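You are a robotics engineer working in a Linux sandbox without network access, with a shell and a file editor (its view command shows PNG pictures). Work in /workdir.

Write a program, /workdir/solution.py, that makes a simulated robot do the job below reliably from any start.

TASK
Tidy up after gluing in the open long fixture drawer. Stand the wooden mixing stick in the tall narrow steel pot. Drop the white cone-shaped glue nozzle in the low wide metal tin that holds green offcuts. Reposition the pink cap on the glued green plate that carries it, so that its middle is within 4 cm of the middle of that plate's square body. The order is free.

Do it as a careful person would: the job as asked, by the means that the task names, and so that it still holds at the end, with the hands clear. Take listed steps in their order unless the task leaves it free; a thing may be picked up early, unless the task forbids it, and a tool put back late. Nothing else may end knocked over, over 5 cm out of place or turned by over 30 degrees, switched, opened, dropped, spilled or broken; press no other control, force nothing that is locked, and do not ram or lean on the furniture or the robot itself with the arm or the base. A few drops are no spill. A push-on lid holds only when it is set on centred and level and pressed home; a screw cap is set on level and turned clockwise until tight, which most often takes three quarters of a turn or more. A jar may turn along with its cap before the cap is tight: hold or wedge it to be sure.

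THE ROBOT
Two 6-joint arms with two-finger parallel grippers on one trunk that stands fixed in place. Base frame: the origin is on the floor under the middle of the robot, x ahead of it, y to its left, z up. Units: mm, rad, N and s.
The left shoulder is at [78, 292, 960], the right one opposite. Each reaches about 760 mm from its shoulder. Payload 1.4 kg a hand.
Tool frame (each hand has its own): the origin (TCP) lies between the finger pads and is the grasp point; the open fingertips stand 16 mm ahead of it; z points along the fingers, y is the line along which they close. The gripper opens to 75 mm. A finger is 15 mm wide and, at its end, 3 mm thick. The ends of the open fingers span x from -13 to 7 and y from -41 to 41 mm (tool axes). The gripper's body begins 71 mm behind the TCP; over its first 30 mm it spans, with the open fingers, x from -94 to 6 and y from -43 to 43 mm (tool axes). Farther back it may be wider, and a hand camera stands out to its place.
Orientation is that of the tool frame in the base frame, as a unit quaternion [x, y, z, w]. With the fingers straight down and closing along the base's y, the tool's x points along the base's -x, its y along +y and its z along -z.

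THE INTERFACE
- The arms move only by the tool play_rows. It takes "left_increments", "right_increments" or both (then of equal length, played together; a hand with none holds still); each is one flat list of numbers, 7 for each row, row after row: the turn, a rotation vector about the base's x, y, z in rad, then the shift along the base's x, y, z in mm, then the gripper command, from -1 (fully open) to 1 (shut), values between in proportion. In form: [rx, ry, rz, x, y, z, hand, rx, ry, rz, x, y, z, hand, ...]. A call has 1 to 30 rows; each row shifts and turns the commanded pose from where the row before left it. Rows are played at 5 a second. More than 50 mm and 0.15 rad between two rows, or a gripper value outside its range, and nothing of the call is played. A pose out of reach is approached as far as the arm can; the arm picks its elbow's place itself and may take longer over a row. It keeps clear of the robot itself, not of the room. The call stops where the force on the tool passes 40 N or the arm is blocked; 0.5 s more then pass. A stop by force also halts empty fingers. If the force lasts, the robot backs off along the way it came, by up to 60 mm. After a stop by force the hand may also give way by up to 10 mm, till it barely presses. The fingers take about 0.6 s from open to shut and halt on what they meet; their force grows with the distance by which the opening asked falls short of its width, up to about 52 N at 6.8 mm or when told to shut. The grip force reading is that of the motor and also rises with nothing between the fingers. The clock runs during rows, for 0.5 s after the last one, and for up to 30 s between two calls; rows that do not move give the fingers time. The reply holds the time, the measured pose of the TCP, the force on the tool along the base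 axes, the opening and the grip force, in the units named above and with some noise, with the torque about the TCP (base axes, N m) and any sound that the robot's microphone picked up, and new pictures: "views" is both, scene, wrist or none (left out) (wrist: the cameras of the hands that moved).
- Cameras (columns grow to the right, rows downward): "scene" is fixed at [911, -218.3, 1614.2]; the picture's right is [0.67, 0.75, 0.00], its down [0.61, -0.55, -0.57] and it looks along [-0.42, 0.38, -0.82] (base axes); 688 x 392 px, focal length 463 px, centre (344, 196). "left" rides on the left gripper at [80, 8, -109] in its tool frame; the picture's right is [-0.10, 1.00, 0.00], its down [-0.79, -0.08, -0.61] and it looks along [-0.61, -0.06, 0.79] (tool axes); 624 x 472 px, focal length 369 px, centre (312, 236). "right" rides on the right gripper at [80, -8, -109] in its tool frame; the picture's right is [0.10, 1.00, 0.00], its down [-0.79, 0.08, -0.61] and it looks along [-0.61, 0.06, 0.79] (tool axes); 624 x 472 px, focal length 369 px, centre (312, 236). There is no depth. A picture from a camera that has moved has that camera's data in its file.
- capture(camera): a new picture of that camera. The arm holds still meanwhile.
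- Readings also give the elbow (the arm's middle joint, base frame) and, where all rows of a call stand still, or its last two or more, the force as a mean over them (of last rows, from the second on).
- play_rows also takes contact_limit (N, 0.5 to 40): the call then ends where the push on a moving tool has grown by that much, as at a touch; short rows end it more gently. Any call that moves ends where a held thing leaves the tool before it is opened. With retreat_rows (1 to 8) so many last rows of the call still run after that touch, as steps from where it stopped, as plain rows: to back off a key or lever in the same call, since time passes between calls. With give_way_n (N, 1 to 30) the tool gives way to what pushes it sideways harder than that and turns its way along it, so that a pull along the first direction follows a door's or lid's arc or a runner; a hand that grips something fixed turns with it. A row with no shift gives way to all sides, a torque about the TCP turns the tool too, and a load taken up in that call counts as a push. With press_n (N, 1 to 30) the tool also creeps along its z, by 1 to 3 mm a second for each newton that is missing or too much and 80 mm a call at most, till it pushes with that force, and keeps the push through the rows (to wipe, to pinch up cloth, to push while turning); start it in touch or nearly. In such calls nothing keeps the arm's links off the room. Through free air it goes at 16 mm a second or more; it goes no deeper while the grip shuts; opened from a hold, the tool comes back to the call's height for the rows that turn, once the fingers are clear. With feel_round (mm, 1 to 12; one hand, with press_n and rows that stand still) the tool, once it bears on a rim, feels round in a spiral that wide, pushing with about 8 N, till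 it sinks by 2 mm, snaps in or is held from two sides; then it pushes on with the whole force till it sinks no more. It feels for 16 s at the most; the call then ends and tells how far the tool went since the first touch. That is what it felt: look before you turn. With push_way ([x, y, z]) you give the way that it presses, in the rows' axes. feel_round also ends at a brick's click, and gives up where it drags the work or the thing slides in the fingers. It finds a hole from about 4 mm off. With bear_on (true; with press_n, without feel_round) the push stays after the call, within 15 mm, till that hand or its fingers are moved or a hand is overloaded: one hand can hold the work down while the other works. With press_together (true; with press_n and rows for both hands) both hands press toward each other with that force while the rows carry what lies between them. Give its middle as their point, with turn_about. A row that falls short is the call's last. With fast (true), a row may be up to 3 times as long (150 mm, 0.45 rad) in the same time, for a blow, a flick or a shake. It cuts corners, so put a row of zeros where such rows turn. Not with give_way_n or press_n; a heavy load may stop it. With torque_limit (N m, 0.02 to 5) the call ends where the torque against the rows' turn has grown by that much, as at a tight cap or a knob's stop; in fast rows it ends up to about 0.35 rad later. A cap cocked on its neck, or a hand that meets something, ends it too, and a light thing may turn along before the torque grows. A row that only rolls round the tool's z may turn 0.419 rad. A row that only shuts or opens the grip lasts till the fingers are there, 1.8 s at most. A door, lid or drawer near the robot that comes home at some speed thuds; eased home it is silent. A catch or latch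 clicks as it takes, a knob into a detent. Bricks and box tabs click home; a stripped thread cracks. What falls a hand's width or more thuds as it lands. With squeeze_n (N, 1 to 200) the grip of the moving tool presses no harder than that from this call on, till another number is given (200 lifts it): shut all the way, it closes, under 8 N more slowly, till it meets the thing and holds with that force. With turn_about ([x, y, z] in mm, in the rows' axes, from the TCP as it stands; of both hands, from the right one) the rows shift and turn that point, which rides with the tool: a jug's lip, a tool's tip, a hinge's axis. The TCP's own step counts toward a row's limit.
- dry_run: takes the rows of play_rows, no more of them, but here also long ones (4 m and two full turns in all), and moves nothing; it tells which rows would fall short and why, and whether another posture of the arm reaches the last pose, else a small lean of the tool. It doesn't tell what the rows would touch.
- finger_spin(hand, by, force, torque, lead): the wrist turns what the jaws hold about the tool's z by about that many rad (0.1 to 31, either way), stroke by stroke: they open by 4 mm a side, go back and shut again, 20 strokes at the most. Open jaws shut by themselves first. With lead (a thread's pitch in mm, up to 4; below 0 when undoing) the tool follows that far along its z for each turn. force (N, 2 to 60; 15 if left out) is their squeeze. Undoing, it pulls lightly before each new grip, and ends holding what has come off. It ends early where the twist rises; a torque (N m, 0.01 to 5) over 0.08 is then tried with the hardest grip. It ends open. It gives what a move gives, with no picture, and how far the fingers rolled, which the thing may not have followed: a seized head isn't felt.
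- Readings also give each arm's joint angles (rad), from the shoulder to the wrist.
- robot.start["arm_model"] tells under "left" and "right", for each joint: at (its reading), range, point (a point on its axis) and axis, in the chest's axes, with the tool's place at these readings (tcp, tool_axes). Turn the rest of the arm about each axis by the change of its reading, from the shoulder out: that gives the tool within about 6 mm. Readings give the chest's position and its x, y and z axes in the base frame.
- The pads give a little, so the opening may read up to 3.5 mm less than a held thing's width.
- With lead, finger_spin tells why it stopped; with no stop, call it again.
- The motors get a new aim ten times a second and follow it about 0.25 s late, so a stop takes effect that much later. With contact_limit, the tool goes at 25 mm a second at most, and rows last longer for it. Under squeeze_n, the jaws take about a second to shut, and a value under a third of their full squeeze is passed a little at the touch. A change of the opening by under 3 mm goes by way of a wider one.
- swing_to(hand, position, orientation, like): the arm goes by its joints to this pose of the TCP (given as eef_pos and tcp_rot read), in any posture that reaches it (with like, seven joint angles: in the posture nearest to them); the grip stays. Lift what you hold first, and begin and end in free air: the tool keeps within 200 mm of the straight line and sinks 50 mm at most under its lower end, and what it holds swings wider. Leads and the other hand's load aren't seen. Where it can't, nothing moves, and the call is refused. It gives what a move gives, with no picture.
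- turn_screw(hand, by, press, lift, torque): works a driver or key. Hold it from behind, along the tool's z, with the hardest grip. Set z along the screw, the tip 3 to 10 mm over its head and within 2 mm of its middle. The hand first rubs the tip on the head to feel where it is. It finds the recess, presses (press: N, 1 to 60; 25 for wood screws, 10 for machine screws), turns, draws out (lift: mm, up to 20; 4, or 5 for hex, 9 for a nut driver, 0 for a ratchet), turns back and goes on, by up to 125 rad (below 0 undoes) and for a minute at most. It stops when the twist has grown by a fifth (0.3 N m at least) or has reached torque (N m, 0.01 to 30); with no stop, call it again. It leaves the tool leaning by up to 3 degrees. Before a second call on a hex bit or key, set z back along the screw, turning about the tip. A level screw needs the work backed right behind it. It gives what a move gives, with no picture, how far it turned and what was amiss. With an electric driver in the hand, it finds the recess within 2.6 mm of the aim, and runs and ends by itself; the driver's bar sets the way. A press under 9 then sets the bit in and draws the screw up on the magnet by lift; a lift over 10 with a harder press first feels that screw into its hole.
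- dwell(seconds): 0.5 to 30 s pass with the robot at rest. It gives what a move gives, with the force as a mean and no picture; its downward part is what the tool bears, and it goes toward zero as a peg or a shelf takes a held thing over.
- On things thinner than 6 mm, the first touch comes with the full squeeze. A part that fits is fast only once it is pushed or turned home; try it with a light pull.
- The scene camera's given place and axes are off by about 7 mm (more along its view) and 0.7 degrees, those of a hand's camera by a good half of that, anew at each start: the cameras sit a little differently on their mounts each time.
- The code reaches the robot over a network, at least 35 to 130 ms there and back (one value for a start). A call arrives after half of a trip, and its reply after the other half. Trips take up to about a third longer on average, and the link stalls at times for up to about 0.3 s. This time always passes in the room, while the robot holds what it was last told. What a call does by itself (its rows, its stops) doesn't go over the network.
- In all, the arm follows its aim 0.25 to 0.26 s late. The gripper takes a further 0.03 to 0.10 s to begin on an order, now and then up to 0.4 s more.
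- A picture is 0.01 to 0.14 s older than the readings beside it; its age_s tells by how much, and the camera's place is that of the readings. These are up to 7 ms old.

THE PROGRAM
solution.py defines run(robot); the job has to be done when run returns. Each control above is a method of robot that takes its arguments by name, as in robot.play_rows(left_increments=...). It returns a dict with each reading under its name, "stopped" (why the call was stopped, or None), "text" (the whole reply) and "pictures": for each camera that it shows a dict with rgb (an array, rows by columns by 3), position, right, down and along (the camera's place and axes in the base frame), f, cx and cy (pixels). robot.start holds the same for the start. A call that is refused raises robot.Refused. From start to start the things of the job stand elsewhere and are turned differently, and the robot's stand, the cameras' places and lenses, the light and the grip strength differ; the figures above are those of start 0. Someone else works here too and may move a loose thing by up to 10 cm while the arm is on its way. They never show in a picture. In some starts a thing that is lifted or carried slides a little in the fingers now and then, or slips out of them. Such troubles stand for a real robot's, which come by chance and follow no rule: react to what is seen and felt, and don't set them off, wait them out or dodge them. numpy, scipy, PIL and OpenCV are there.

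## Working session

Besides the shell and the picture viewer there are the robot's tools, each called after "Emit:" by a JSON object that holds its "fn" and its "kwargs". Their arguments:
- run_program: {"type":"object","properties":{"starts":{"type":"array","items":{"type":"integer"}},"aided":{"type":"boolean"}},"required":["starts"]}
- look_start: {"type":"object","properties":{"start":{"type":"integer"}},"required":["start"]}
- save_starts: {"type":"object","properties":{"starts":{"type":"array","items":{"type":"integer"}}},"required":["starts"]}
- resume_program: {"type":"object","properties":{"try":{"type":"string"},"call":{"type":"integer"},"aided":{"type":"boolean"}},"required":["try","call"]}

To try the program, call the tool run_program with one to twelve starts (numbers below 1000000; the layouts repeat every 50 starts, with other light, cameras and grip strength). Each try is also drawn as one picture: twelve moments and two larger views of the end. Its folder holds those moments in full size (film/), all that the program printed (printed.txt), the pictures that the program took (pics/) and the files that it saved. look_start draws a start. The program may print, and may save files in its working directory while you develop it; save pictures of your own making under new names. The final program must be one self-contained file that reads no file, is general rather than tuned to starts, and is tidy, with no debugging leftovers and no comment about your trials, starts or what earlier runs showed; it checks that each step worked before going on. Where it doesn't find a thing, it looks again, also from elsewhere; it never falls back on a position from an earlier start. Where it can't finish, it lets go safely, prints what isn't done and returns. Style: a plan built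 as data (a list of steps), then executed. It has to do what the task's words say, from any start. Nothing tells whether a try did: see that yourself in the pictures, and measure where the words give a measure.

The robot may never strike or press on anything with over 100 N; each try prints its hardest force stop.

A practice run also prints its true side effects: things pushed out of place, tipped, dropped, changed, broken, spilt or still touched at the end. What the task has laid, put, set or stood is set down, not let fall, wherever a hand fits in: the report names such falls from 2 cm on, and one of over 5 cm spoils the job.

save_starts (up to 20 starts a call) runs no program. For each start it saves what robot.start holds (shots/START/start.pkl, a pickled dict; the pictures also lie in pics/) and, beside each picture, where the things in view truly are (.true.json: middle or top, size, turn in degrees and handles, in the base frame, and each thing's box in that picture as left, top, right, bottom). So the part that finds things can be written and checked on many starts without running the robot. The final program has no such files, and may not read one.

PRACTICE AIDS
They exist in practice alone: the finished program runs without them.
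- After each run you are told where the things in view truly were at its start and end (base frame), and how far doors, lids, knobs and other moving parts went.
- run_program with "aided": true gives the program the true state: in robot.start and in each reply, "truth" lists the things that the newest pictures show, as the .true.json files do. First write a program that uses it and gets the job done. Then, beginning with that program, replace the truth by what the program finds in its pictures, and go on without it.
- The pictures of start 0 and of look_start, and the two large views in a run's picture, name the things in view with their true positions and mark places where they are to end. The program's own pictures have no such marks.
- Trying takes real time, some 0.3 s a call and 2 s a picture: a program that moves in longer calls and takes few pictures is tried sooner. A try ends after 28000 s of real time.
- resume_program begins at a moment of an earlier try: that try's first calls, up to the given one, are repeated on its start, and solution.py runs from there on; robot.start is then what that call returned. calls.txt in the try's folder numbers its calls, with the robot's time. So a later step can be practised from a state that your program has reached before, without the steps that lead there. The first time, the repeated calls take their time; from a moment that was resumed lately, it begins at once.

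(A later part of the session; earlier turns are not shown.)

```bash
cd /workdir && cat src/e_bench.py
```

```text
# ---------------------------------------------------------------- the work place

TRUNK = np.array([[(-200, -380, 0), (120, 380, 1020)]], float)
PARKING = np.array([230.0, -330.0, 1026.0])
SURVEY = np.array([(-130, -90, 790), (-130, 160, 790), (-150, 20, 780), (-140, 300, 790), (-20, 0, 800), (-200, -120, 770)], float)


class Bench:
    """The drawer with what is known to lie in it, and the left arm that looks and travels there."""

    def __init__(self, robot):
        self.robot, self.chance = robot, np.random.default_rng(0)
        self.things = self.pot, self.tin, self.cap, self.stick, self.nozzle = Pot(), Tin(), Cap(), Stick(), Nozzle()
        self.arm = self.scene_camera = None
        self.hands = {side: read_pose(robot.start, side)[0] for side in ("left", "right")}
        self.held = self.hold = self.way_out = None
        self.views = []

    def shift_hand(self, side, target, **options):
        """Takes an open hand straight to a place in the base frame, high above the work."""
        rows = int(length(target - self.hands[side]) / 25) + 1
        reply = self.robot.play_rows(**{side + "_increments": [0, 0, 0, *(target - self.hands[side]) / rows, -1] * rows}, **options)
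        self.hands[side] = read_pose(reply, side)[0]
        return reply

    def has_room(self):
        return self.hands["right"][1] < PARKING[1] + 130

    def make_room(self):
        """Parks the right hand beside the work."""
        if not self.has_room():
            self.shift_hand("right", PARKING)

    def find_drawer(self):
        """Fixes the drawer's frame and the scene camera in it; between tries the left hand gets out of the picture."""
        home = read_pose(self.robot.start, "left")[0]
        for place, strict in ((home, True), (PARKING * [1, -1, 1], True), (home, False)):
            reply = self.shift_hand("left", place, views="scene")
            found = find_drawer(reply["pictures"]["scene"], strict)
            if found:
                self.arm, self.scene_camera = Arm(self.robot, "left", *found[:2], reply), found[2:]
                self.views = [self.scene_view(reply)]
                for thing in self.things:
                    self.find(thing, self.views)
                return
        raise Trouble("the drawer with its green plates is not to be seen")

    # Room to move.

    def distance(self, points, without=()):
        in_base = points @ self.arm.axes.T + self.arm.origin
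        other_hand = length(in_base - self.hands["right"] - 120 * UP) - 170
        found = [box_distance(points, FURNITURE), box_distance(in_base, TRUNK), other_hand]
        return np.min(found + [thing.distance(points) - thing.vague for thing in self.things
                               if thing.middle is not None and thing is not self.held and thing not in without], 0)

    def gaps(self, joints, opening, load=NO_LOAD, without=()):
        middles, radii = self.arm.balls(joints, opening, load)
        return (self.distance(middles, without) - radii).min(-1)

    def free_gaps(self, joints):
        """The gaps of the arm as it is now, with its fingertips and its load."""
        tips = both_fingers(TIP_BALLS, self.arm.opening)
        return self.gaps(joints, self.arm.opening, np.r_[tips, self.held.balls(*self.hold)] if self.held else tips)

    @property
    def margin(self):
        return 18.0 if self.arm.fits >= 2 else 40.0

    def travel(self, goal):
        """Goes to these joint readings by the shortest of many routes that keeps the margin, and settles there."""
        arm, count = self.arm, 900
        ends = np.array([arm.wanted, goal])
        boldness = np.linspace(0, 1, count)[:, None, None] ** 0.6
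        shares = np.sort(self.chance.uniform(-0.3, 1.3, (count, 2, 1)).clip(0, 1), 1)
        places, axes = arm.pose(ends[0] + shares * (ends[1] - ends[0]))
        places = places + boldness * self.chance.normal([-25, 0, 70], [45, 45, 40], (count, 2, 3))
        vias, room = arm.solve(places, turn(boldness * self.chance.normal(0, 0.2, (count, 2, 3))) @ axes)
        routes = np.concatenate([np.repeat(ends[None, :1], count, 0), vias, np.repeat(ends[None, 1:], count, 0)], 1)
        routes = routes[room.min(1) >= min(arm.solve(*arm.pose(ends))[1].min() - 3, 5)]
        effort = length(np.diff(arm.pose(routes)[0], axis=1)).sum(1) + 60 * length(np.diff(routes, axis=1)).sum(1)
        routes, end_gaps, best = routes[np.argsort(effort)], self.free_gaps(ends), (-np.inf, None)
        for batch in np.array_split(routes, len(routes) // 30 + 1) if len(routes) else []:
            joints = np.moveaxis(np.linspace(batch[:, :-1], batch[:, 1:], 14), 0, 2).reshape(len(batch), -1, 6)
            from_ends = length(arm.pose(joints)[0][:, :, None] - arm.pose(ends)[0])
            spare = (self.free_gaps(joints) - np.minimum((end_gaps - 2 + 0.1 * from_ends).min(-1), self.margin)).min(1)
            first = np.minimum(spare, 0).argmax()
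            best = max(best, (spare[first], batch[first]), key=lambda pair: pair[0])
            if best[0] >= 0:
                break
        if best[0] < -7:
            raise Trouble("there is no clear way for the arm")
        arm.follow(best[1][1:], 18 if self.held else 28)
        arm.settle(3)

    def back_out(self):
        """Leaves a tight place by the way it came."""
        if self.way_out:
            way_out, self.way_out = self.way_out, None
            self.arm.line(*way_out, 10)

    def withdraw(self):
        self.look_at(SURVEY[2], least_gap=75)

    def is_clear(self):
        return not self.held and self.free_gaps(self.arm.joints) > 40

    # Looking.

    def scene_view(self, reply):
        view = View(reply["pictures"]["scene"], *self.scene_camera)
        hide_overhead(view)
        view.hide_balls(*self.arm.balls(self.arm.joints, self.arm.opening))
        return view

    def look(self):
        """Takes a picture with the hand's camera and one with the scene camera."""
        reply = self.arm.hold_still(1, views="both")
        self.views = [self.arm.see(reply["pictures"][self.arm.side], empty=not self.held), self.scene_view(reply)]
        if self.held:
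            self.measure_hold()
            load = self.held.balls(self.held.middle, self.held.axis)
            for view in self.views:
                view.hide_balls(load[:, :3], load[:, 3] + 4)

    def look_at(self, target, earlier=(), least_gap=0):
        """Looks at a place from close above it, with the plates' edges in the picture, and unlike the earlier views."""
        arm, count = self.arm, 12000
        axes = frames(self.chance.normal(-UP, [0.45, 0.45, 0], (count, 3)), heading(self.chance.uniform(0, 7, count)))
        sight = apply(axes @ arm.lens_axes, unit(self.chance.uniform([-0.25, -0.35, 1], [0.25, -0.12, 1], (count, 3))))
        far = self.chance.uniform(190, 360, count)
        eyes = target - sight * far[:, None]
        joints, room = arm.solve(eyes - axes @ arm.lens_place, axes)
        keep = (room > 15) & (sight[:, 2] < -0.6)
        axes, sight, far, eyes, joints = axes[keep], sight[keep], far[keep], eyes[keep], joints[keep]
        points, along, _ = plate_edges(self.views[0])
        local = (points - eyes[:, None]) @ (axes @ arm.lens_axes)
        right, down = abs(local[..., 0]) / local[..., 2].clip(1), local[..., 1] / local[..., 2].clip(1)
        shown = (down > -0.58) & (right < 0.75) & ((down < -0.1) | ((right < 0.2) & (down < 0.25)))
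        shown = shown * ramp(unit(eyes[:, None] - points)[..., 2], 0.35, 0.6)
        cost = far / 150 + 2.5 * sight[:, 2] + 0.25 * length(joints - arm.wanted)
        worth, enough = (1.5, 20) if arm.fits >= 2 else (6, 55)
        cost -= worth * np.sqrt(np.minimum(shown @ abs(along[:, :2]) / enough, 1).prod(-1))
        cost += 3 * (self.distance(np.linspace(eyes, target + 50 * unit(eyes - target), 8)).min(0) < 10)
        for view in earlier:
            cost += 1.2 * (1 - ramp(length(eyes - view.place), 0, 130))
            cost += 1.0 * (1 - ramp(length(turn_between(view.axes, axes @ arm.lens_axes)), 0, 1.1))
        cost += 100 * (self.free_gaps(joints) < max(self.margin + 8, least_gap))
        if not len(cost) or cost.min() > 50:
            raise Trouble("there is no room to look from")
        self.travel(joints[cost.argmin()])
        self.look()

    def shade(self, views):
        for view in views:
            view.shade([vessel for vessel in (self.pot, self.tin) if vessel.middle is not None])

    def find(self, thing, views):
        """Searches the whole drawer for a thing; tells whether it was found."""
        match, middle, axis = thing.search(views)
        thing.hunch = middle if match > 0.5 * thing.faint else None
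        if match >= thing.sure:
            thing.place_at(middle, axis)
            thing.views = views
        return match >= thing.sure

    def loose_things(self):
        return [thing for thing in self.things if thing is not self.held and not thing.stowed]

    def missing(self, target=None):
        """Follows the things in the newest pictures, and returns those that are no longer in their places.
        The target counts as missing unless the pictures show it there."""
        gone = []
        self.shade(self.views)
        for thing in self.loose_things():
            if thing.middle is None:
                continue
            seen = [thing.share_seen(view) for view in self.views]
            match, middle, axis = thing.search_nearby(self.views)
            if match >= thing.sure and seen[0] > 0.5:
                thing.place_at(middle, axis)
            elif thing is target and (match < thing.faint or length(middle - thing.middle) > 10):
                gone.append(thing)
            elif match < thing.faint and max(seen) > 0.7:
                gone.append(thing)
        return gone

    def survey(self, sought=None):
        """Looks over the drawer, and in between at the likeliest places, until the hand's camera has seen
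        these things, or else all."""
        targets, views = itertools.cycle(SURVEY), []
        first, sought = int(bool(sought)), sought or self.loose_things()
        for count in range(first, 18):
            hunches = [thing.hunch for thing in sought if thing.hunch is not None]
            follow = hunches and count % 3 and self.arm.fits >= 2
            self.look_at(hunches[count % len(hunches)] if follow else next(targets), views)
            views = self.views[:1] + views[:3]
            sound = [view for view in views if view.support or self.arm.fits >= 4]
            for thing in list(sought) if self.arm.fits >= 3 else []:
                self.shade(sound + self.views[1:])
                if self.find(thing, sound + self.views[1:]) and sum(map(thing.share_seen, sound)) > 1.1:
                    sought.remove(thing)
            if not sought:
                return
        raise Trouble("not found: " + ", ".join(thing.name for thing in sought))

    def measure_hold(self):
        """Notes that a held rod has slid or swung between the pads, where the scene camera clearly shows so."""
        (place, axes), (middle, axis), thing, view = self.arm.pose(), self.hold, self.held, self.views[1]

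        def slipped(trials):
            swing = turn(vec(0, trials[:, 2], 0))
            slid = middle - PAD + trials[:, :1] * axis + trials[:, 1:2] * np.cross(axis, [0, 1, 0])
            return place + (apply(swing, slid) + PAD) @ axes.T, apply(swing, axis) @ axes.T

        def showing(middle, axis):
            about = middle + combinations(*[range(-4, 5, 2)] * 3)
            return thing.evidence(view, about, np.tile(axis, (len(about), 1)), thing.slack + 0.5)[0].max()

        thing.place_at(place + axes @ middle, axes @ axis)
        expected = showing(thing.middle, thing.axis)
        if isinstance(thing, Rod) and expected < 0.35 and thing.share_seen(view) > 0.4:
            steps = np.array([3, 1.5, 0.05])
            trials = combinations(range(-5, 6), range(-3, 4), range(-24, 25)) * steps
            match, *found = thing.best_of([view], trials, steps, slipped, thing.slack + 0.5, lambda trials: 0.006 * length(trials / steps))
            if match > thing.faint and showing(*found) > expected + 0.3:
                thing.place_at(*found)
                self.hold = (thing.middle - place) @ axes, thing.axis @ axes
```

```bash
cd /workdir && cat src/c_arm.py
```

```text
# ---------------------------------------------------------------- the arm

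OPEN = 75.0
PAD = np.array([-2.0, 0.0, 8.0])
TIP_CORNERS = np.array([(7.0, 0, 16), (-10, 0, 16)])
NO_LOAD = np.zeros((0, 4))
TIP_BALLS = np.array([(3.0, 2, 12, 4), (-7, 2, 12, 4)])
FINGER_BALLS = np.array([(x, side, z, r) for z, side, r, xs in [(0, 3.5, 3.5, (3, -6, -16)), (-15, 5.5, 5.5, (1, -12, -26)),
                                                              (-30, 8, 8, (-1, -20, -38)), (-50, 12, 12, (-5, -30, -55, -78))]
                         for x in xs], float)
PALM_BALLS = np.array([(x, y, -86, 17) for x in (-10, -44, -78) for y in (-28, 0, 28)]
                      + [(-44, 0, z, 32) for z in (-115, -145, -175)]
                      + [(x, 5, -121, 8) for x in (0, 20, 40, 60)] + [(87, 8, -118, 19)], float)
LINK_RADII = np.array([50.0, 40, 40, 45, 38, 42])
FINGER_OUTLINE = np.array([[(-9, -0.4, 11), (-35, 0.8, -21)], [(5, 4.3, 12), (6, 6.8, -4)], [(6, 8.7, -12), (6, 17.7, -34)]])
FRICTION = np.radians([0.18, 0.8, 0.26, 0.27, 0.34, 0.28])   # how far each moving joint trails its aim
MOST_OFFSET = np.array([14, 14, 14, 0.04, 0.04, 0.04])

# What the readings are off by: the joints, the arm's foot, the camera on its mount, and the rest at this posture.
JOINTS, FOOT, MOUNT, REST = slice(0, 6), slice(6, 9), slice(9, 15), slice(15, 21)
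LASTING = np.arange(21) < REST.start
USUAL_ERRORS = np.r_[np.radians([1, 0.7, 0.7, 3, 2, 1.5]), 14, 14, 4, [0.007] * 3, 2.5, 2.5, 5, [0.004] * 3, [1.5] * 3]


def both_fingers(points, opening):
    """Points of one finger, given from its inner face, on both fingers."""
    one = np.array(points, float)
    one[:, 1] += opening / 2
    other = one.copy()
    other[:, 1] *= -1
    return np.r_[one, other]


def read_pose(reply, side):
    return np.array(reply[side + "_eef_pos"], float), Rotation.from_quat(reply[side + "_tcp_rot"]).as_matrix()


class Kinematics:
    """The chain of one arm in the base frame: a swivel, three pitch joints, a wrist yaw and a roll."""

    def __init__(self, start, side):
        model = start["arm_model"][side]
        points, axes, at = np.array(model["point"]) + start["chest position"], np.array(model["axis"]), model["at"]
        self.range = np.array(model["range"])[[0, 1, 3, 4, 5, 6]]
        self.foot = np.r_[points[0, :2], points[1, 2]]
        self.shoulder = length(points[1] - self.foot)
        forearm = points[4] - points[3]
        self.upper, self.fore = length(points[3] - points[1]), length(forearm)
        self.bend = at[1] + at[3] - np.arctan2(length(forearm[:2]), forearm[2])
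        self.wrist = abs((points[5] - points[4]) @ np.cross(axes[4], axes[5]))
        centre = points[5] + axes[5] * ((points[4] - points[5]) @ axes[5])
        self.tool = np.array(model["tool_axes"]) @ (np.array(model["tcp"]) + start["chest position"] - centre)

    def chain(self, joints):
        """The tool's place and axes, and the middles of the balls that cover the links."""
        q = np.moveaxis(np.asarray(joints, float), -1, 0)[..., None]
        out = heading(-q[0, ..., 0])

        def way(pitch):
            return np.sin(pitch) * out + np.cos(pitch) * UP

        elbow = self.foot + self.shoulder * out + self.upper * way(q[1])
        wrist = elbow + self.fore * way(q[1] + q[2] - self.bend)
        down, ahead = way(q[1] + q[2] + q[3]), way(q[1] + q[2] + q[3] - np.pi / 2)
        centre = wrist + self.wrist * down
        z = np.sin(q[4]) * down - np.cos(q[4]) * np.cross(UP, out)
        x = -np.cos(q[5]) * ahead + np.sin(q[5]) * np.cross(z, ahead)
        axes = np.stack([x, np.cross(z, x), z], -1)
        links = np.stack([elbow, (2 * elbow + wrist) / 3, (elbow + 2 * wrist) / 3, wrist, centre, centre + 62 * ahead], -2)
        return centre + axes @ self.tool, axes, links

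    def solve(self, place, axes):
        """The joints for a pose of the tool, and by how many mm the arm could stretch farther."""
        centre = place - axes @ self.tool - self.foot
        bearing = np.arctan2(centre[..., 1], centre[..., 0])
        out, z = heading(bearing), axes[..., 2]
        tilt = np.arctan2(dot(z, out), -z[..., 2])
        yaw = np.pi / 2 + np.arcsin(np.clip(dot(z, np.cross(UP, out)), -1, 1))
        far = length(centre[..., :2]) - self.shoulder - self.wrist * np.sin(tilt)
        high = centre[..., 2] + self.wrist * np.cos(tilt)
        span = np.hypot(far, high)
        fold = np.arccos(np.clip((span ** 2 - self.upper ** 2 - self.fore ** 2) / (2 * self.upper * self.fore), -1, 1))
        lift = np.arctan2(far, high) - np.arctan2(self.fore * np.sin(fold), self.upper + self.fore * np.cos(fold))
        ahead = out * np.cos(tilt)[..., None] + UP * np.sin(tilt)[..., None]
        roll = np.arctan2(-dot(axes[..., 1], ahead), -dot(axes[..., 0], ahead))
        joints = vec(-bearing, lift, fold + self.bend, np.pi - tilt - lift - fold - self.bend, yaw, roll)
        return joints, self.upper + self.fore - span


class Arm:
    """One arm in the drawer's frame. It learns from its camera where it truly is, and moves against its friction."""

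    def __init__(self, robot, side, origin, axes, reply):
        self.robot, self.side, self.origin, self.axes = robot, side, origin, axes
        self.kinematics = Kinematics(robot.start, side)
        self.errors, self.spread = np.zeros(21), np.diag(USUAL_ERRORS ** 2)
        self.grip, self.fits, self.sightings = OPEN, 0, []
        self.read(reply)
        self.take_up_from_here()
        place, axes = read_pose(robot.start, side)
        lens = View(robot.start["pictures"][side])
        self.lens_place, self.lens_axes = (lens.place - place) @ axes, axes.T @ lens.axes

    def read(self, reply):
        self.reading = read_pose(reply, self.side)
        self.joints = self.kinematics.solve(*self.reading)[0]
        self.opening = reply[self.side + "_width"]

    def take_up_from_here(self):
        self.aim, self.wanted = self.reading, self.joints
        self.senses, self.offset = np.zeros(6), np.array([0, 0, 2.0, 0, 0, 0])

    # Where it is.

    def pose(self, joints=None, errors=None):
        """The true place and axes of the tool at these joint readings."""
        errors = self.errors if errors is None else errors
        place, axes, _ = self.kinematics.chain((self.joints if joints is None else joints) + errors[..., JOINTS])
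        rest = errors[..., REST]
        return (place - self.origin) @ self.axes + errors[..., FOOT] + rest[..., 3:], turn(rest[..., :3]) @ self.axes.T @ axes

    def solve(self, place, axes):
        """The joint readings for a true pose, and the room (as mm) that is left to the reach and the joints' ends."""
        rest = self.errors[REST]
        joints, spare = self.kinematics.solve((place - self.errors[FOOT] - rest[3:]) @ self.axes.T + self.origin,
                                              self.axes @ turn(-rest[:3]) @ axes)
        joints = joints - self.errors[JOINTS]
        low, high = self.kinematics.range.T
        return joints, np.minimum(spare - 6, 150 * np.minimum(joints - low, high - joints).min(-1) - 3)

    def balls(self, joints, opening, load=NO_LOAD):
        """Balls that cover the load (given in the tool's frame), the fingers but for their tips, the hand and the links."""
        place, axes = self.pose(joints)
        local = np.r_[load, both_fingers(FINGER_BALLS, opening), PALM_BALLS]
        hand = place[..., None, :] + local[:, :3] @ np.swapaxes(axes, -1, -2)
        links = self.kinematics.chain(joints + self.errors[JOINTS])[2]
        middles = np.concatenate([hand, (links - self.origin) @ self.axes + self.errors[FOOT]], -2)
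        return middles, np.r_[local[:, 3], LINK_RADII]

    def camera(self, joints, errors):
        place, axes = self.pose(joints, errors)
        mount = errors[..., MOUNT]
        return (place + apply(axes, self.lens_place + mount[..., 3:] @ self.lens_axes.T),
                axes @ self.lens_axes @ turn(mount[..., :3]))

    def learn(self, view, field, edges, parts, strict):
        """Corrects the named parts of the errors by where these edges lie in the picture; returns the fit's support."""
        steps = np.zeros(21)
        steps[parts] = 1e-4
        places, axes = self.camera(view.joints, self.errors + np.diag(steps))
        slope = np.c_[turn_between(view.axes, axes) @ view.axes, (places - view.place) @ view.axes].T / 1e-4
        spread = slope @ self.spread @ slope.T + np.diag([1e-3] * 3 + [0.3] * 3) ** 2
        fit = fit_camera(view, field, edges, spread, strict)
        if not fit:
            return 0
        gain = self.spread @ slope.T @ np.linalg.inv(spread)
        self.errors = self.errors + gain @ fit[0]
        self.spread = self.spread - gain @ (spread - fit[1]) @ gain.T
        view.place, view.axes = self.camera(view.joints, self.errors)
        return fit[2]

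    def learn_from_plates(self, view):
        self.errors, self.spread = self.errors * LASTING, self.spread * np.outer(LASTING, LASTING) + np.diag(USUAL_ERRORS * ~LASTING) ** 2
        view.place, view.axes = self.camera(view.joints, self.errors)
        view.support = self.learn(view, view.green, plate_edges(view), slice(None), True)
        return view.support

    def reconsider(self):
        """Works the errors out afresh, beginning with the newest view, and keeps that if the views fit it clearly better."""
        errors, spread, views = self.errors, self.spread, self.sightings
        places, axes, supports = zip(*((view.place, view.axes, view.support) for view in views))
        self.errors, self.spread = np.zeros(21), np.diag(USUAL_ERRORS ** 2)
        self.errors[MOUNT] = errors[MOUNT]
        if self.learn_from_plates(views[-1]) > 1.1 * supports[-1] + 8 and sum(map(self.learn_from_plates, views)) > sum(supports) + 25:
            self.fits = sum(view.support > 0 for view in views)
            return
        self.errors, self.spread = errors, spread
        for view, *state in zip(views, places, axes, supports):
            view.place, view.axes, view.support = state

    def see(self, picture, empty):
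        """The view of the hand's camera, after learning from the fingers' and the plates' outlines in it."""
        view = View(picture, *self.camera(self.joints, self.errors))
        view.joints = self.joints
        view.clear[int(0.74 * len(view.clear)):] = 0
        if empty and self.opening > OPEN - 3:
            place, axes = self.pose()
            points = np.linspace(FINGER_OUTLINE[:, 0], FINGER_OUTLINE[:, 1], 8, axis=1).reshape(-1, 3)
            along = both_fingers(np.repeat(unit(np.diff(FINGER_OUTLINE, axis=1)[:, 0]), 8, 0), 0)
            out = both_fingers(np.repeat([(0, -1, 0), (0, 1, 0), (0, 1, 0)], 8, 0), 0)
            edges = place + both_fingers(points, self.opening) @ axes.T, along @ axes.T, out @ axes.T
            self.learn(view, -1.5 * view.light, edges, MOUNT, False)
        place, axes = self.pose()
        border = int(np.clip(5 * np.sqrt(self.spread[MOUNT, MOUNT][3, 3]), 4, 14))
        for piece in ([(6, 0, 16), (5, 4, 16), (6, 9, -12), (6, 0, -50), (-9, 0, 14), (-60, 0, -50)],
                      [(6, 9, -12), (6, 28, -55), (6, 0, -55)]):
            for finger in np.split(both_fingers(piece, self.opening), 2):
                view.hide(place + finger @ axes.T, border)
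        hide_overhead(view)
        self.fits += self.learn_from_plates(view) > 0
        self.sightings = sorted(self.sightings, key=lambda earlier: earlier.support)[-4:] + [view]
        self.reconsider()
        return view

    # How it moves.

    def play(self, aims, **options):
        """Plays a row for each of these poses in the base frame, or more where the step is too long for one."""
        rows = []
        for place, axes in aims:
            twist, shift = turn_between(self.aim[1], axes), place - self.aim[0]
            parts = int(max(length(twist) / 0.14, length(shift) / 45)) + 1
            rows += [[*twist / parts, *shift / parts, 1 - 2 * self.grip / OPEN]] * parts
            self.aim = place, axes
        for first in range(0, len(rows), 30):
            reply = self.robot.play_rows(**{self.side + "_increments": np.ravel(rows[first:first + 30]).tolist()}, **options)
            self.read(reply)
            if reply["stopped"] or "out of reach" in reply["text"]:
                self.take_up_from_here()
                raise Trouble(reply["stopped"] or "a pose is out of reach")
        return reply

    def follow(self, corners, pace):
        """Goes straight by the joints through these readings, by at most pace mm a row, and learns from where it ends."""
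        aims = []
        for corner in corners:
            places, axes, _ = self.kinematics.chain(np.linspace(self.wanted, corner, 9))
            far = max(length(np.diff(places, axis=0)).max(), 270 * length(turn_between(axes[:-1], axes[1:])).max())
            self.senses = np.where(abs(corner - self.wanted) > 0.001, np.sign(corner - self.wanted), self.senses)
            aims += list(np.linspace(self.wanted, corner, int(8 * far / pace) + 2)[1:] + FRICTION * self.senses)
            self.wanted = corner
        places, axes, _ = self.kinematics.chain(aims + aims[-1:])
        self.play(zip(places + self.offset[:3], turn(self.offset[3:]) @ axes))
        place, axes, _ = self.kinematics.chain(self.wanted)
        behind = np.r_[place - self.reading[0], turn_between(self.reading[1], axes)]
        self.offset = np.clip(self.offset + 0.5 * behind, -MOST_OFFSET, MOST_OFFSET)

    @property
    def miss(self):
        return length(self.pose(self.wanted)[0] - self.pose()[0])

    def settle(self, within, tries=3):
        """Works off what friction has left between the readings and where they are wanted."""
        for _ in range(tries):
            if self.miss > within:
                behind = self.wanted - self.joints
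                self.senses = np.where(abs(behind) > 0.003, np.sign(behind), self.senses)
                self.follow([self.wanted], 20)
        if self.miss > 9:
            raise Trouble("something holds the arm up")

    def line(self, place, axes, pace):
        """Takes the tool straight to a pose nearby."""
        start, begun = self.pose(self.wanted)
        shares = np.linspace(0, 1, int(length(place - start) / pace) + 2)[1:, None]
        joints, room = self.solve(start + shares * (place - start), turn(shares * turn_between(begun, axes)) @ begun)
        if room.min() < -4:
            raise Trouble("a straight move leaves the arm's reach")
        self.follow(joints, 1.5 * pace)

    def hold_still(self, rows, **options):
        return self.play([self.aim] * rows, **options)

    def set_grip(self, opening, rows, **options):
        self.grip = opening
        self.hold_still(rows, **options)
```

```bash
cd /workdir && cat src/d_things.py; cat src/z_dev.py; cat build.sh; cat dev/drop.sh
```

```text
# ---------------------------------------------------------------- the things

def mean_seen(values, seen):
    return (values * seen).sum(-1) / (seen.sum(-1) + 1e-3)


class Thing:
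    """A round thing of the job. Its pose is its middle and its axis; at rest it has a spot (x, y, heading)."""
    name, step, headings, caution, slack = "", 5.0, [0.0], 0.15, 1.2
    sure, faint = 0.35, 0.2   # the matches that are enough anywhere, and where the thing is expected

    def __init__(self):
        self.middle = self.axis = self.hunch = None
        self.handled = self.stowed = False
        self.vague, self.views = 0.0, []

    def place_at(self, middle, axis, vague=0.0):
        self.middle, self.axis, self.vague, self.hunch = middle, axis, vague, middle

    def lying(self, spots):
        raise NotImplementedError

    def distance(self, points):
        raise NotImplementedError

    def evidence(self, view, middle, axis, blur):
        """How well each pose matches the picture (0 to 1), and which share of it the camera sees."""
        raise NotImplementedError

    def share_seen(self, view):
        return self.match([view], self.middle[None], self.axis[None])[1][0]

    def match(self, views, middle, axis, blur=0.0):
        """The match over all views, the nearer ones counting more, and the largest share seen."""
        total, weights, most = np.zeros((3, len(middle)))
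        for view in views:
            shown = np.flatnonzero((abs(view.pixel(middle) - view.centre) < view.centre + 30).all(-1))
            for part in np.array_split(shown, len(shown) // 4000 + 1) if len(shown) else []:
                good, seen = self.evidence(view, middle[part], axis[part], blur)
                weight = seen * np.minimum(1.2 * view.focal / length(middle[part] - view.place), 1.5)
                total[part] += good * weight
                weights[part] += weight
                most[part] = np.maximum(most[part], seen)
        return total / (weights + self.caution) * ramp(most, 0.1, 0.7), most

    def best_of(self, views, trials, steps, pose, least_blur, doubt=lambda trials: 0):
        """Climbs from the best of these trials, each marked down by its doubt. Returns the match and the pose."""
        chance, steps = np.random.default_rng(0), np.array(steps, float)
        for keep, brood in ((300, 6), (60, 15), (20, 30), (8, 50), (4, 80), (2, 120), (1, 1)):
            blur = max(0.7 * steps.max(), least_blur)
            scores = self.match(views, *pose(trials), blur)[0] - doubt(trials)
            trials = trials[np.argsort(-scores)[:5000]]
            if keep > 20:
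                trials = trials[np.sort(np.unique(np.round(trials / steps / 3), axis=0, return_index=True)[1])]
            trials, steps = trials[:keep], steps * 0.65
            if keep > 1:
                trials = np.r_[trials, chance.normal(np.repeat(trials, brood, 0), steps)]
        middle, axis = pose(trials)
        return scores.max(), middle[0], axis[0]

    def search(self, views):
        """The best match at rest anywhere in the drawer."""
        return self.search_over(views, self.headings)

    def search_over(self, views, *angles):
        spots = self.likely(views, combinations(np.arange(RAIL_X + 4, 100, self.step), np.arange(-225, 525, self.step), *angles))
        return self.best_of(views, spots, self.step * np.r_[1, 1, [0.03] * len(angles)], self.lying, self.slack + 0.8)

    def search_nearby(self, views):
        """The best match at rest close to where it was."""
        spot = self.spot()
        steps = np.r_[2.5, 2.5, [0.06] * len(spot[2:])]
        spots = spot + steps * combinations(range(-3, 4), range(-3, 4), *[range(-2, 3)] * len(spot[2:]))
        return self.best_of(views, spots, steps, self.lying, self.slack)

    def spot(self):
        return np.r_[self.middle[:2], np.arctan2(*self.axis[1::-1])]

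    def likely(self, views, spots):
        return spots


class Rod(Thing):
    """A long thing; profile gives its radius along its axis."""
    profile = np.zeros((2, 2))

    @property
    def half(self):
        return self.profile[-1, 0]

    def distance(self, points):
        along = np.clip((points - self.middle) @ self.axis, -self.half, self.half)
        return length(points - self.middle - along[..., None] * self.axis) - np.interp(along, *self.profile.T)

    def balls(self, middle, axis):
        along = np.linspace(2 - self.half, self.half - 2, 8)
        return np.c_[middle + along[:, None] * axis, np.interp(along, *self.profile.T)]

    def probes(self, view, middle, axis, blur, stations):
        """Pixels on the axis at the stations, pairs just inside and outside the sides and the two ends,
        and which of these pairs are in sight."""
        spine = middle[:, None] + stations[:, None] * axis[:, None]
        pixels, far = view.pixel(spine), length(spine - view.place)
        ends = view.pixel(middle[:, None] + np.array([[-self.half], [self.half]]) * axis[:, None])
        along, scale = unit(ends[:, 1:] - ends[:, :1]), view.focal / far
        across, radius = along[..., ::-1] * [1, -1], np.interp(stations, *self.profile.T) * scale
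        gap = np.maximum(blur * scale, 1.3)
        inner, outer = np.maximum(radius - gap, 0)[..., None] * across, (radius + gap)[..., None] * across
        end_on = abs(dot(unit(middle - view.place), axis))[:, None]
        bulge = self.profile[[0, -1], 1] * scale[:, [0, -1]] * end_on
        outward, gap = along * [[-1], [1]], 1.5 * gap[:, [0, -1], None]
        ends = ends + bulge[..., None] * outward
        inside = np.concatenate([pixels - inner, pixels + inner, ends - gap * outward], 1)
        outside = np.concatenate([pixels - outer, pixels + outer, ends + gap * outward], 1)
        seen = view.seen(inside, np.c_[far, far, far[:, [0, -1]]]) * view.sample(view.clear, outside)
        return pixels, inside, outside, seen * (1 - ramp(end_on, 0.75, 0.95))


class Stick(Rod):
    name, headings, slack = "mixing stick", np.radians(np.arange(0, 180, 6)), 1.6
    profile, slopes = np.array([(-75, 4.3), (75, 4.3)]), np.radians(np.r_[-56:-7:8, 8:57:8])

    def lying(self, spots):
        """It lies flat, or, where the spots also give a slope, leans on something with its lower end on the ground."""
        slope = spots[:, 3:].sum(1, keepdims=True)
        axis = heading(spots[:, 2]) * np.cos(slope) - UP * np.sin(slope)
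        ground = ground_at(spots[:, :2] + self.half * np.sign(slope) * axis[:, :2])
        return np.c_[spots[:, :2], ground + 5.5 + self.half * abs(axis[:, 2])], axis

    def spot(self):
        return np.r_[super().spot(), -np.arcsin(self.axis[2])] if self.axis[2] else super().spot()

    def search(self, views):
        flat = super().search(views)
        if self.handled and flat[0] < 0.65:
            leaning = self.search_over(views, self.headings, self.slopes)
            if leaning[0] > flat[0] + 0.1:
                return leaning
        return flat

    def likely(self, views, spots):
        fields = [cv2.dilate(view.wood * view.clear, np.ones((9, 9), np.uint8)) for view in views]
        for stations, keep in (([0], 600000), ([-50, -25, 25, 50], 60000)):
            middle, axis = self.lying(spots)
            wood = sum(view.at(field, middle + station * axis) for view, field in zip(views, fields) for station in stations)
            spots = spots[np.argsort(-wood)[:keep]]
        return spots

    def evidence(self, view, middle, axis, blur):
        stations = np.linspace(-68, 68, 6 if blur > 2.5 else 12)
        _, inside, outside, seen = self.probes(view, middle, axis, blur, stations)
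        seen[:, -2:] *= len(stations) / 4
        contrast = view.sample(view.wood, inside) - view.sample(view.wood, outside)
        return mean_seen(contrast, seen), seen.sum(-1) / (2.5 * len(stations))


class Nozzle(Rod):
    name, headings, caution, sure, faint = "glue nozzle", np.radians(np.arange(0, 360, 10)), 1.2, 0.26, 0.07
    profile = np.array([(-42.5, 10.5), (-30.5, 10.5), (-30, 8.5), (42.5, 1.7)])

    def lying(self, spots):
        return np.c_[spots[:, :2], ground_at(spots) + 6.8], unit(heading(spots[:, 2]) - 0.12 * UP)

    def evidence(self, view, middle, axis, blur):
        body = [-35, -20, -2, 16, 34] if blur > 2.5 else [-39, -33, -26, -17, -8, 1, 10, 19, 28, 37]
        stations = np.array([-64, -53, *body, 53, 64.0])
        spine, inside, outside, seen = self.probes(view, middle, axis, blur, stations)
        contrast = view.sample(view.light, inside) - view.sample(view.light, outside)
        edge = np.maximum(ramp(contrast, 0.03, 0.3), 0.6 * ramp(-contrast, 0.05, 0.3))
        sides, sides_seen = (part[:, :-2].reshape(len(middle), 2, -1) for part in (edge, seen))
        goes_on = (sides * sides_seen)[..., [[0, 1], [-1, -2]]].min(-1).mean(-1)
        outline = np.sort(mean_seen(sides[..., 2:-2], sides_seen[..., 2:-2]) - 0.7 * goes_on) @ [0.75, 0.25]
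        outline = outline.clip(0) * (1 - 0.25 * ((1 - edge) * seen)[:, -2:].sum(-1))
        spine, shown, body = spine[:, 2:-2], sides_seen[..., 2:-2].min(1), np.array(body)
        white = mean_seen(view.sample(view.white, spine), shown * np.where(body < -10, 1, 0.3))
        cone, bend = shown[:, body > -30], np.diff(view.sample(view.light, spine[:, body > -30]), 2)
        uneven = mean_seen(abs(bend), cone[:, 2:] * cone[:, 1:-1] * cone[:, :-2])
        return (outline * white * (1 - 0.8 * ramp(uneven, 0.04, 0.2 + 0.05 * blur))) ** 2, shown.mean(-1)

    def likely(self, views, spots):
        return spots[spots[:, 0] > RAIL_X + 10]


class Round(Thing):
    """A squat thing that stands upright."""
    radius = height = 0.0

    @property
    def top(self):
        return self.middle[2] + self.height / 2

    def lying(self, spots):
        return vec(spots[:, 0], spots[:, 1], ground_at(spots) + self.height / 2), np.tile(UP, (len(spots), 1))

    def distance(self, points):
        beside, above = length((points - self.middle)[..., :2]) - self.radius, points[..., 2] - self.top
        return np.hypot(np.maximum(beside, 0), np.maximum(above, 0)) + np.minimum(np.maximum(beside, above), 0)

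    @staticmethod
    def ring(axis, count):
        first = unit(np.cross(axis, [0.6, 0.8, 0.01]))[:, None]
        angles = np.linspace(0, 2 * np.pi, count, endpoint=False)[:, None]
        return first * np.cos(angles) + np.cross(axis[:, None], first) * np.sin(angles)


class Cap(Round):
    name, radius, height, step = "pink cap", 35.5, 26.0, 8.0

    def balls(self, middle, axis):
        return np.c_[middle + (self.radius - 12) * self.ring(axis[None], 8)[0], np.full(8, 14.0)]

    def evidence(self, view, middle, axis, blur):
        out, ray = self.ring(axis, 32), unit(middle - view.place)[:, None]
        side = np.sign(dot(out, ray) * -dot(axis[:, None], ray))[..., None]
        gap = np.maximum(blur, 1.5 * length(middle - view.place) / view.focal)[:, None, None]
        edge = middle[:, None] + (11.2 * side - 2.3) * axis[:, None] + (34.1 - 1.7 * side) * out
        inside, outside = edge - gap * out, edge + gap * out
        seen = view.seen(view.pixel(inside), length(inside - view.place) - 5) * view.at(view.clear, outside)
        return mean_seen(view.at(view.pink, inside) - view.at(view.pink, outside), seen), seen.mean(-1)


class Vessel(Round):
    """An open metal vessel, known by its bright rim over a plain grey wall."""
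    step, slack = 2.5, 0.0

    def likely(self, views, spots):
        return spots[spots[:, 0] < -100 - self.radius]

    def distance(self, points):
        return np.hypot(length((points - self.middle)[..., :2]) - self.radius + 1, np.maximum(points[..., 2] - self.top, 0)) - 1

    def evidence(self, view, middle, axis, blur):
        out = self.ring(axis, 20 if blur > 1.5 else 48)
        rim = middle[:, None] + UP * self.height / 2 + (self.radius - 1) * out
        on = view.pixel(rim)
        across = unit(view.pixel(rim + np.cross(UP, out)) - on)[..., ::-1] * [1, -1]
        gap = np.maximum(2.5 * view.focal / length(rim - view.place), 2.0)[..., None] * across
        seen = view.sample(view.clear, on + gap) * view.sample(view.clear, on - gap)
        bright = view.sample(view.light, on)
        one, other = bright - view.sample(view.light, on + gap), bright - view.sample(view.light, on - gap)
        edge = np.maximum(ramp(np.minimum(one, other), 0, 0.15), 0.6 * ramp(abs(one - other), 0.08, 0.35))
        upper, lower = view.pixel(rim - 10 * UP), view.pixel(rim - 22 * UP)
        plain = 1 - ramp(abs(view.sample(view.light, upper) - view.sample(view.light, lower)), 0.15, 0.5)
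        plain *= 1 - ramp(view.sample(view.tint, upper), 0.17, 0.3)
        return mean_seen(edge, seen) * mean_seen(plain, seen * view.sample(view.clear, lower)) ** 2, seen.mean(-1)


class Pot(Vessel):
    name, radius, height, sure, faint = "steel pot", 28.0, 75.0, 0.3, 0.18


class Tin(Vessel):
    name, radius, height, sure, faint = "scrap tin", 45.0, 50.0, 0.25, 0.15

    def evidence(self, view, middle, axis, blur):
        good, seen = super().evidence(view, middle, axis, blur)
        inside = view.pixel(middle[:, None] + 4 * UP + 18 * self.ring(axis, 14))
        no_offcuts = view.sample(view.clear, inside).mean(-1) * (1 - view.sample(view.near_green, inside).max(-1))
        return good * (1 - 0.7 * no_offcuts), seen




# ---- development hooks
import pickle, time, traceback
_LOG=[];_T={};_OUT=open('dev.txt','w');_S={}
_NAMES={'mixing stick':'mixing stick','glue nozzle':'glue nozzle','pink cap':'pink cap','steel pot':'stick pot','scrap tin':'scrap tin'}
_RW=turn(UP*np.radians(-45))
np.set_printoptions(precision=1,suppress=True,linewidth=200)
def _p(*a): print('[%3d %4.0f]'%(_S.get('n',0),_S.get('t',0)),*a,file=_OUT,flush=True)
def _truth(r):
    if 'truth' not in r: return
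    if 'o' not in _S:
        c=np.array([t for t in r['truth'] if t['name']=='pink cap'][0]['centre'][:2])
        _S['o']=np.r_[np.array([646,4.7])+_RW[:2,:2]@(np.round(_RW[:2,:2].T@(c-[653,96.7])/50)*50),0]
    for t in r['truth']:
        if t['name'] in _NAMES.values():
            m=(np.array(t['centre'])-_S['o'])@_RW
            a=_RW.T@turn(UP*np.radians(t.get('yaw',0)))@turn(np.array([np.radians(t.get('tilt',0)),0,0]))@UP
            if t['name'] in _T and length(m-_T[t['name']][0])>3 and not (_S['b'].held and _NAMES[_S['b'].held.name]==t['name']): _p('  TRUE moved',t['name'],_T[t['name']][0],'->',m,a)
            _T[t['name']]=(m,a)
_DROP={}
def _RNG(s): return np.random.default_rng(int(s.start['pictures']['scene']['rgb'].sum())+_S['n'])
class _Robot:
    def __init__(s,r): s.r=r;s.start=r.start;s.Refused=r.Refused
    def __getattr__(s,k):
        def f(**kw):
            b=_S['b'];rows=np.reshape(kw.get('left_increments',[]),(-1,7))
            if b and b.held and b.held.name in _DROP and abs(rows[:,:6]).sum()>1:
                _S.setdefault('left',int(_RNG(s).integers(*_DROP[b.held.name])));_S['left']-=len(rows)
                if _S['left']<0:
                    n=len(rows)+_S.pop('left');del _DROP[b.held.name]
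                    if n: s.r.play_rows(left_increments=rows[:n].ravel().tolist())
                    s.r.play_rows(left_increments=[0,0,0,0,0,0,max(-1,1-2*(b.arm.opening+12)/75)]*4);_p('FORCED DROP at',b.arm.pose()[0])
                    r=s.r.play_rows(left_increments=[0,0,0,0,0,0,1]*5);r['stopped']='forced drop';_S['n']+=2+bool(n);return r
            r=getattr(s.r,k)(**kw);_S['n']=_S.get('n',0)+1;_S['t']=r.get('t',0);_truth(r)
            ex=[l for l in r['text'].split('\n') if l and not l.startswith(('t:','left_','right_','chest','left joints','right joints','truth'))]
            if (ex and k!='capture') or r['stopped']: _p('  REPLY',r['stopped'],[e[:160] for e in ex[:3]])
            return r
        return f
def _err(th,m,a):
    if _NAMES[th.name] not in _T: return ''
    tm,ta=_T[_NAMES[th.name]];return 'err %s %.0fdeg'%(m-tm,np.degrees(np.arccos(min(abs(a@ta),1))))
def _wrap(cls,name,after):
    f=getattr(cls,name)
    def g(s,*a,**k):
        t=time.process_time();r=f(s,*a,**k);after(s,r,time.process_time()-t,*a);return r
    setattr(cls,name,g)
def _pack(v): return (cv2.imencode('.png',v.rgb)[1],v.focal,v.centre,v.place,v.axes,np.packbits(v.clear>0.5),v.support)
def _looked(b,r,t):
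    _LOG.append(dict(n=_S['n'],views=[_pack(v) for v in b.views],truth=dict(_T),held=b.held and b.held.name,hold=b.hold,pose=b.arm.pose(),joints=b.arm.joints,opening=b.arm.opening,
        est={th.name:(th.middle,th.axis,th.stowed) for th in b.things}))
    _p('look',len(_LOG)-1,'sup %d fits %d'%(b.views[0].support,b.arm.fits),b.arm.pose()[0].round().astype(int))
_wrap(Bench,'look',_looked)
_wrap(Bench,'__init__',lambda b,r,t,*a:_S.update(b=b))
_wrap(Thing,'best_of',lambda th,r,t,v,tr,*a:(sys._getframe(2).f_code.co_name not in('search_nearby','search') or r[0]<th.sure+.05 or th.name=='glue nozzle' or (_NAMES[th.name] in _T and length(r[1]-_T[_NAMES[th.name]][0])>6)) and _p('   ',sys._getframe(2).f_code.co_name,th.name,len(v),'%.2f'%r[0],_err(th,*r[1:]) or r[1],'%.1fs'%t))
_wrap(Bench,'missing',lambda b,r,t,*a:r and _p('MISSING',[x.name for x in r]))
_wrap(Arm,'follow',lambda a,r,t,c,p:(p<7 or length(a.pose(a.wanted)[0]-a.pose()[0])>7) and _p('    miss',np.round((a.wanted-a.joints)*57.3,1),a.pose(a.wanted)[0]-a.pose()[0]))
_F=[]
_wrap(Arm,'play',lambda a,r,t,aims:_F.append(dict(n=_S['n'],t=_S['t'],wanted=a.wanted,joints=a.joints,offset=a.offset,miss=a.pose(a.wanted)[0]-a.pose()[0],opening=a.opening,held=bool(_S['b'].held),force=r['left_ft_force'],torque=r['left_wrist_torque'])))
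_wrap(Arm,'set_grip',lambda a,r,t,o,*x:o==0 and _p('grip',o,'->',a.opening))
_wrap(Errand,'best_grasp',lambda e,r,t,*a:_p('grasp',r[0],'z',np.round(r[1][:,2],2).tolist(),'y',np.round(r[1][:,1],2).tolist(),'hold',r[3][0],'gap %.0f'%e.bench.gaps(e.bench.arm.solve(r[0],r[1])[0],e.opening,without=[e.thing]),'room %.0f'%e.bench.arm.solve(r[0],r[1])[1],'%.1fs'%t))
_wrap(Errand,'choose_put',lambda e,r,t,*a:_p('put',r[0],'z',np.round(r[1][:,2],2).tolist(),'axis',np.round(r[1]@e.bench.hold[1],2).tolist(),'gap %.0f'%e.bench.gaps(e.bench.arm.solve(r[0],r[1])[0],e.release,without=[e.thing]),'room %.0f'%e.bench.arm.solve(r[0],r[1])[1],'%.1fs'%t))
import sys
_run=run;_print=print
def print(*a,**k):
    _print(*a,**k)
    if 'file' not in k: _p('PRINT',*a)
def run(robot):
    _S['b']=None;_truth(robot.start)
    try: _run(_Robot(robot))
    except Exception: _print(traceback.format_exc()[-300:]);_p(traceback.format_exc())
    finally: pickle.dump(_LOG,open('log.pkl','wb'));pickle.dump(_F,open('fric.pkl','wb'))
#!/bin/bash
cd /workdir
if [ "$1" = final ]; then cat src/[a-y]_*.py > solution.py; else cat src/[a-z]_*.py > solution.py; fi
python -m py_compile solution.py && wc -l solution.py
#!/bin/bash
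cd /workdir; ./build.sh; python - "$1" <<'P'
import sys
s=open('/workdir/solution.py').read()
open('/workdir/solution.py','w').write(s.replace("_DROP={}","_DROP="+sys.argv[1]))
P
```

```bash
cd /workdir && for f in runs/0{12,13,15,20,22}_start*/dev.txt; do grep -H "TRUE moved" $f | grep -E "pink cap|stick pot|scrap tin" | head -2 | cut -c1-150; done | head -50; cat dev/mock.py | head -40; cat dev/sum.sh dev/lg.sh
```

```text
runs/012_start2/dev.txt:[ 44  113]   TRUE moved pink cap [-56.3  70.9 815. ] -> [-52.7  73.  816. ] [-0. -0.  1.]
runs/012_start3/dev.txt:[ 38  107]   TRUE moved pink cap [-60.1  69.5 815. ] -> [-47.4   8.7 815. ] [0. 0. 1.]
runs/012_start3/dev.txt:[ 72  175]   TRUE moved pink cap [-46.    8.7 815. ] -> [-50.2   8.7 815. ] [0. 0. 1.]
runs/012_start5/dev.txt:[ 49  120]   TRUE moved pink cap [-60.3  69.7 815. ] -> [-51.1  74.7 815. ] [0. 0. 1.]
runs/012_start5/dev.txt:[ 50  123]   TRUE moved pink cap [-51.1  74.7 815. ] -> [-45.5  83.1 815. ] [0. 0. 1.]
runs/013_start14/dev.txt:[ 11   52]   TRUE moved pink cap [-60.3  70.2 815. ] -> [  6.9  52.5 815. ] [0. 0. 1.]
runs/013_start24/dev.txt:[ 47  157]   TRUE moved scrap tin [-187.6  157.4  785. ] -> [-186.9  162.3  785. ] [0. 0. 1.]
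runs/013_start24/dev.txt:[ 79  236]   TRUE moved pink cap [-60.3  69.7 815. ] -> [-56.1  71.1 815. ] [0. 0. 1.]
runs/015_start12/dev.txt:[ 35  149]   TRUE moved scrap tin [-212.3  226.   785. ] -> [-214.5  232.3  785. ] [0. 0. 1.]
runs/020_start16/dev.txt:[ 43  156]   TRUE moved pink cap [-60.3  70.2 815. ] -> [-54.   69.5 815. ] [0. 0. 1.]
runs/020_start20/dev.txt:[ 82  216]   TRUE moved stick pot [-187.6 -191.4  797. ] -> [-197.5 -166.   797. ] [0. 0. 1.]
runs/020_start23/dev.txt:[ 46  172]   TRUE moved pink cap [-60.1  69.5 815. ] -> [-58.  73. 815.] [0. 0. 1.]
runs/020_start26/dev.txt:[ 46  165]   TRUE moved pink cap [-60.3  69.7 815. ] -> [-58.9  74.  815. ] [0. 0. 1.]
runs/020_start26/dev.txt:[ 47  166]   TRUE moved pink cap [-58.9  74.  815. ] -> [-53.2  75.4 815. ] [-0. -0.  1.]
runs/020_start27/dev.txt:[  7   22]   TRUE moved pink cap [-60.1  69.5 815. ] -> [-46.7   6.6 815. ] [0. 0. 1.]
runs/020_start27/dev.txt:[ 81  261]   TRUE moved pink cap [-84.9 -16.1 820. ] -> [-82.  -14.6 820. ] [ 0.  -0.1  1. ]
runs/020_start28/dev.txt:[ 12   83]   TRUE moved stick pot [-175.1 -163.8  797. ] -> [-212.5 -110.8  797. ] [0. 0. 1.]
runs/020_start28/dev.txt:[ 16   96]   TRUE moved stick pot [-212.5 -110.8  797. ] -> [-212.5 -115.   797. ] [0. 0. 1.]
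runs/022_start29/dev.txt:[ 90  296]   TRUE moved pink cap [-110.3   54.7  859. ] -> [-62.9  42.6 815. ] [0. 0. 1.]
runs/022_start29/dev.txt:[107  331]   TRUE moved pink cap [-60.1  44.1 815. ] -> [-48.1  44.8 815. ] [0. 0. 1.]
runs/022_start30/dev.txt:[ 95  278]   TRUE moved pink cap [-108.4   47.1  859. ] -> [  0.5   4.7 815. ] [0. 0. 1.]
runs/022_start31/dev.txt:[ 46  150]   TRUE moved pink cap [-87.4  22.8 862. ] -> [-38.6  13.6 820. ] [-0.1 -0.1  1. ]
runs/022_start31/dev.txt:[ 58  180]   TRUE moved pink cap [-38.6  13.6 820. ] -> [-35.1  14.4 820. ] [-0.1 -0.1  1. ]
runs/022_start33/dev.txt:[  7   24]   TRUE moved pink cap [-60.3  70.2 815. ] -> [-49.7  41.2 815. ] [0. 0. 1.]
runs/022_start33/dev.txt:[ 53  151]   TRUE moved pink cap [-46.9  38.4 834. ] -> [-87.9  18.6 816. ] [-0. -0.  1.]
from lib import *
import time
class Mock:
    def __init__(s,st):
        s.start=start(st);s.r=dict(s.start);s.rows=0
    def play_rows(s,left_increments=None,right_increments=None,**k):
        for side,inc in(('left',left_increments),('right',right_increments)):
            if inc is None: continue
            p,R=read_pose(s.r,side);rows=np.reshape(inc,(-1,7));assert len(rows)<=30
            for row in rows:
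                assert length(row[:3])<.15 and length(row[3:6])<50,row
                R=turn(row[:3])@R;p=p+row[3:6];s.rows+=1
            s.r[side+'_eef_pos']=p;s.r['text']='';s.r['stopped']=None;s.r[side+'_tcp_rot']=Rotation.from_matrix(R).as_quat();s.r[side+'_width']=(1-row[6])/2*75 if row[6]<1 else s.w
        return dict(s.r)
    def capture(s,camera): return dict(s.r)
def bench_for(st):
    b=Bench(Mock(st));b.make_room();b.arm=Arm(b.robot,'left',origin(st),RW,b.robot.start);b.arm.fits=3
    for th in b.things:
        th.middle=trueW(st,th.name);th.axis=UP
    b.stick.axis=np.array([0,1.,0]);b.nozzle.axis=np.array([0,-.993,-.12])
    b.views=[viewW(b.robot.start['pictures']['scene'],origin(st))]
    b.tin.views=b.views;b.look=lambda:None;b.missing=lambda *a:[]
    return b
if __name__=='__main__':
  for st in map(int,sys.argv[1:]):
    b=bench_for(st);b.arm.settle=lambda *a,**k:0;b.look_at(SURVEY[0]);out=[]
    for e,w in [(DropNozzle(b,b.nozzle,b.tin),20),(CentreCap(b,b.cap),71),(StandStick(b,b.stick,b.pot),8)]:
        b.robot.w=w
        try:
            p,R,way,hold=e.best_grasp(1);q,room=b.arm.solve(p,R);gap=b.gaps(q,e.opening,without=[e.thing])
            e.pick_up();P,Q,way=e.choose_put(False);q2,room2=b.arm.solve(P,Q)
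            out.append('%s %.0f/%.0f %.0f/%.0f'%(e.thing.name[-3:],gap,room,b.gaps(q2,e.release,without=[e.thing]),room2));e.carry_out()
        except Trouble as x: out.append(str(x));b.held=None
    print(st,*out,sep=' | ',flush=True)
#!/bin/bash
# sum.sh NNN : notable lines of each try
for d in /workdir/runs/$1_*; do echo "== $(basename $d) looks $(grep -c ' look ' $d/dev.txt)"; grep -E "PRINT|REPLY|MISSING|TRUE|Error" $d/dev.txt | grep -v "all done" | tr -s ' ' | cut -c1-${2:-150}; done
#!/bin/bash
# lg.sh run [from [to]] : lines of calls from..to
awk -v a=${2:-0} -v b=${3:-9999} '{n=substr($0,2,3)+0; if(n>=a&&n<=b) print}' /workdir/runs/$1/dev.txt | tr -s ' ' | sed 's/ [0-9.]*s$//; s/^\[ *\([0-9]*\) [0-9]*\]/\1/' | cut -c1-${4:-160}
```

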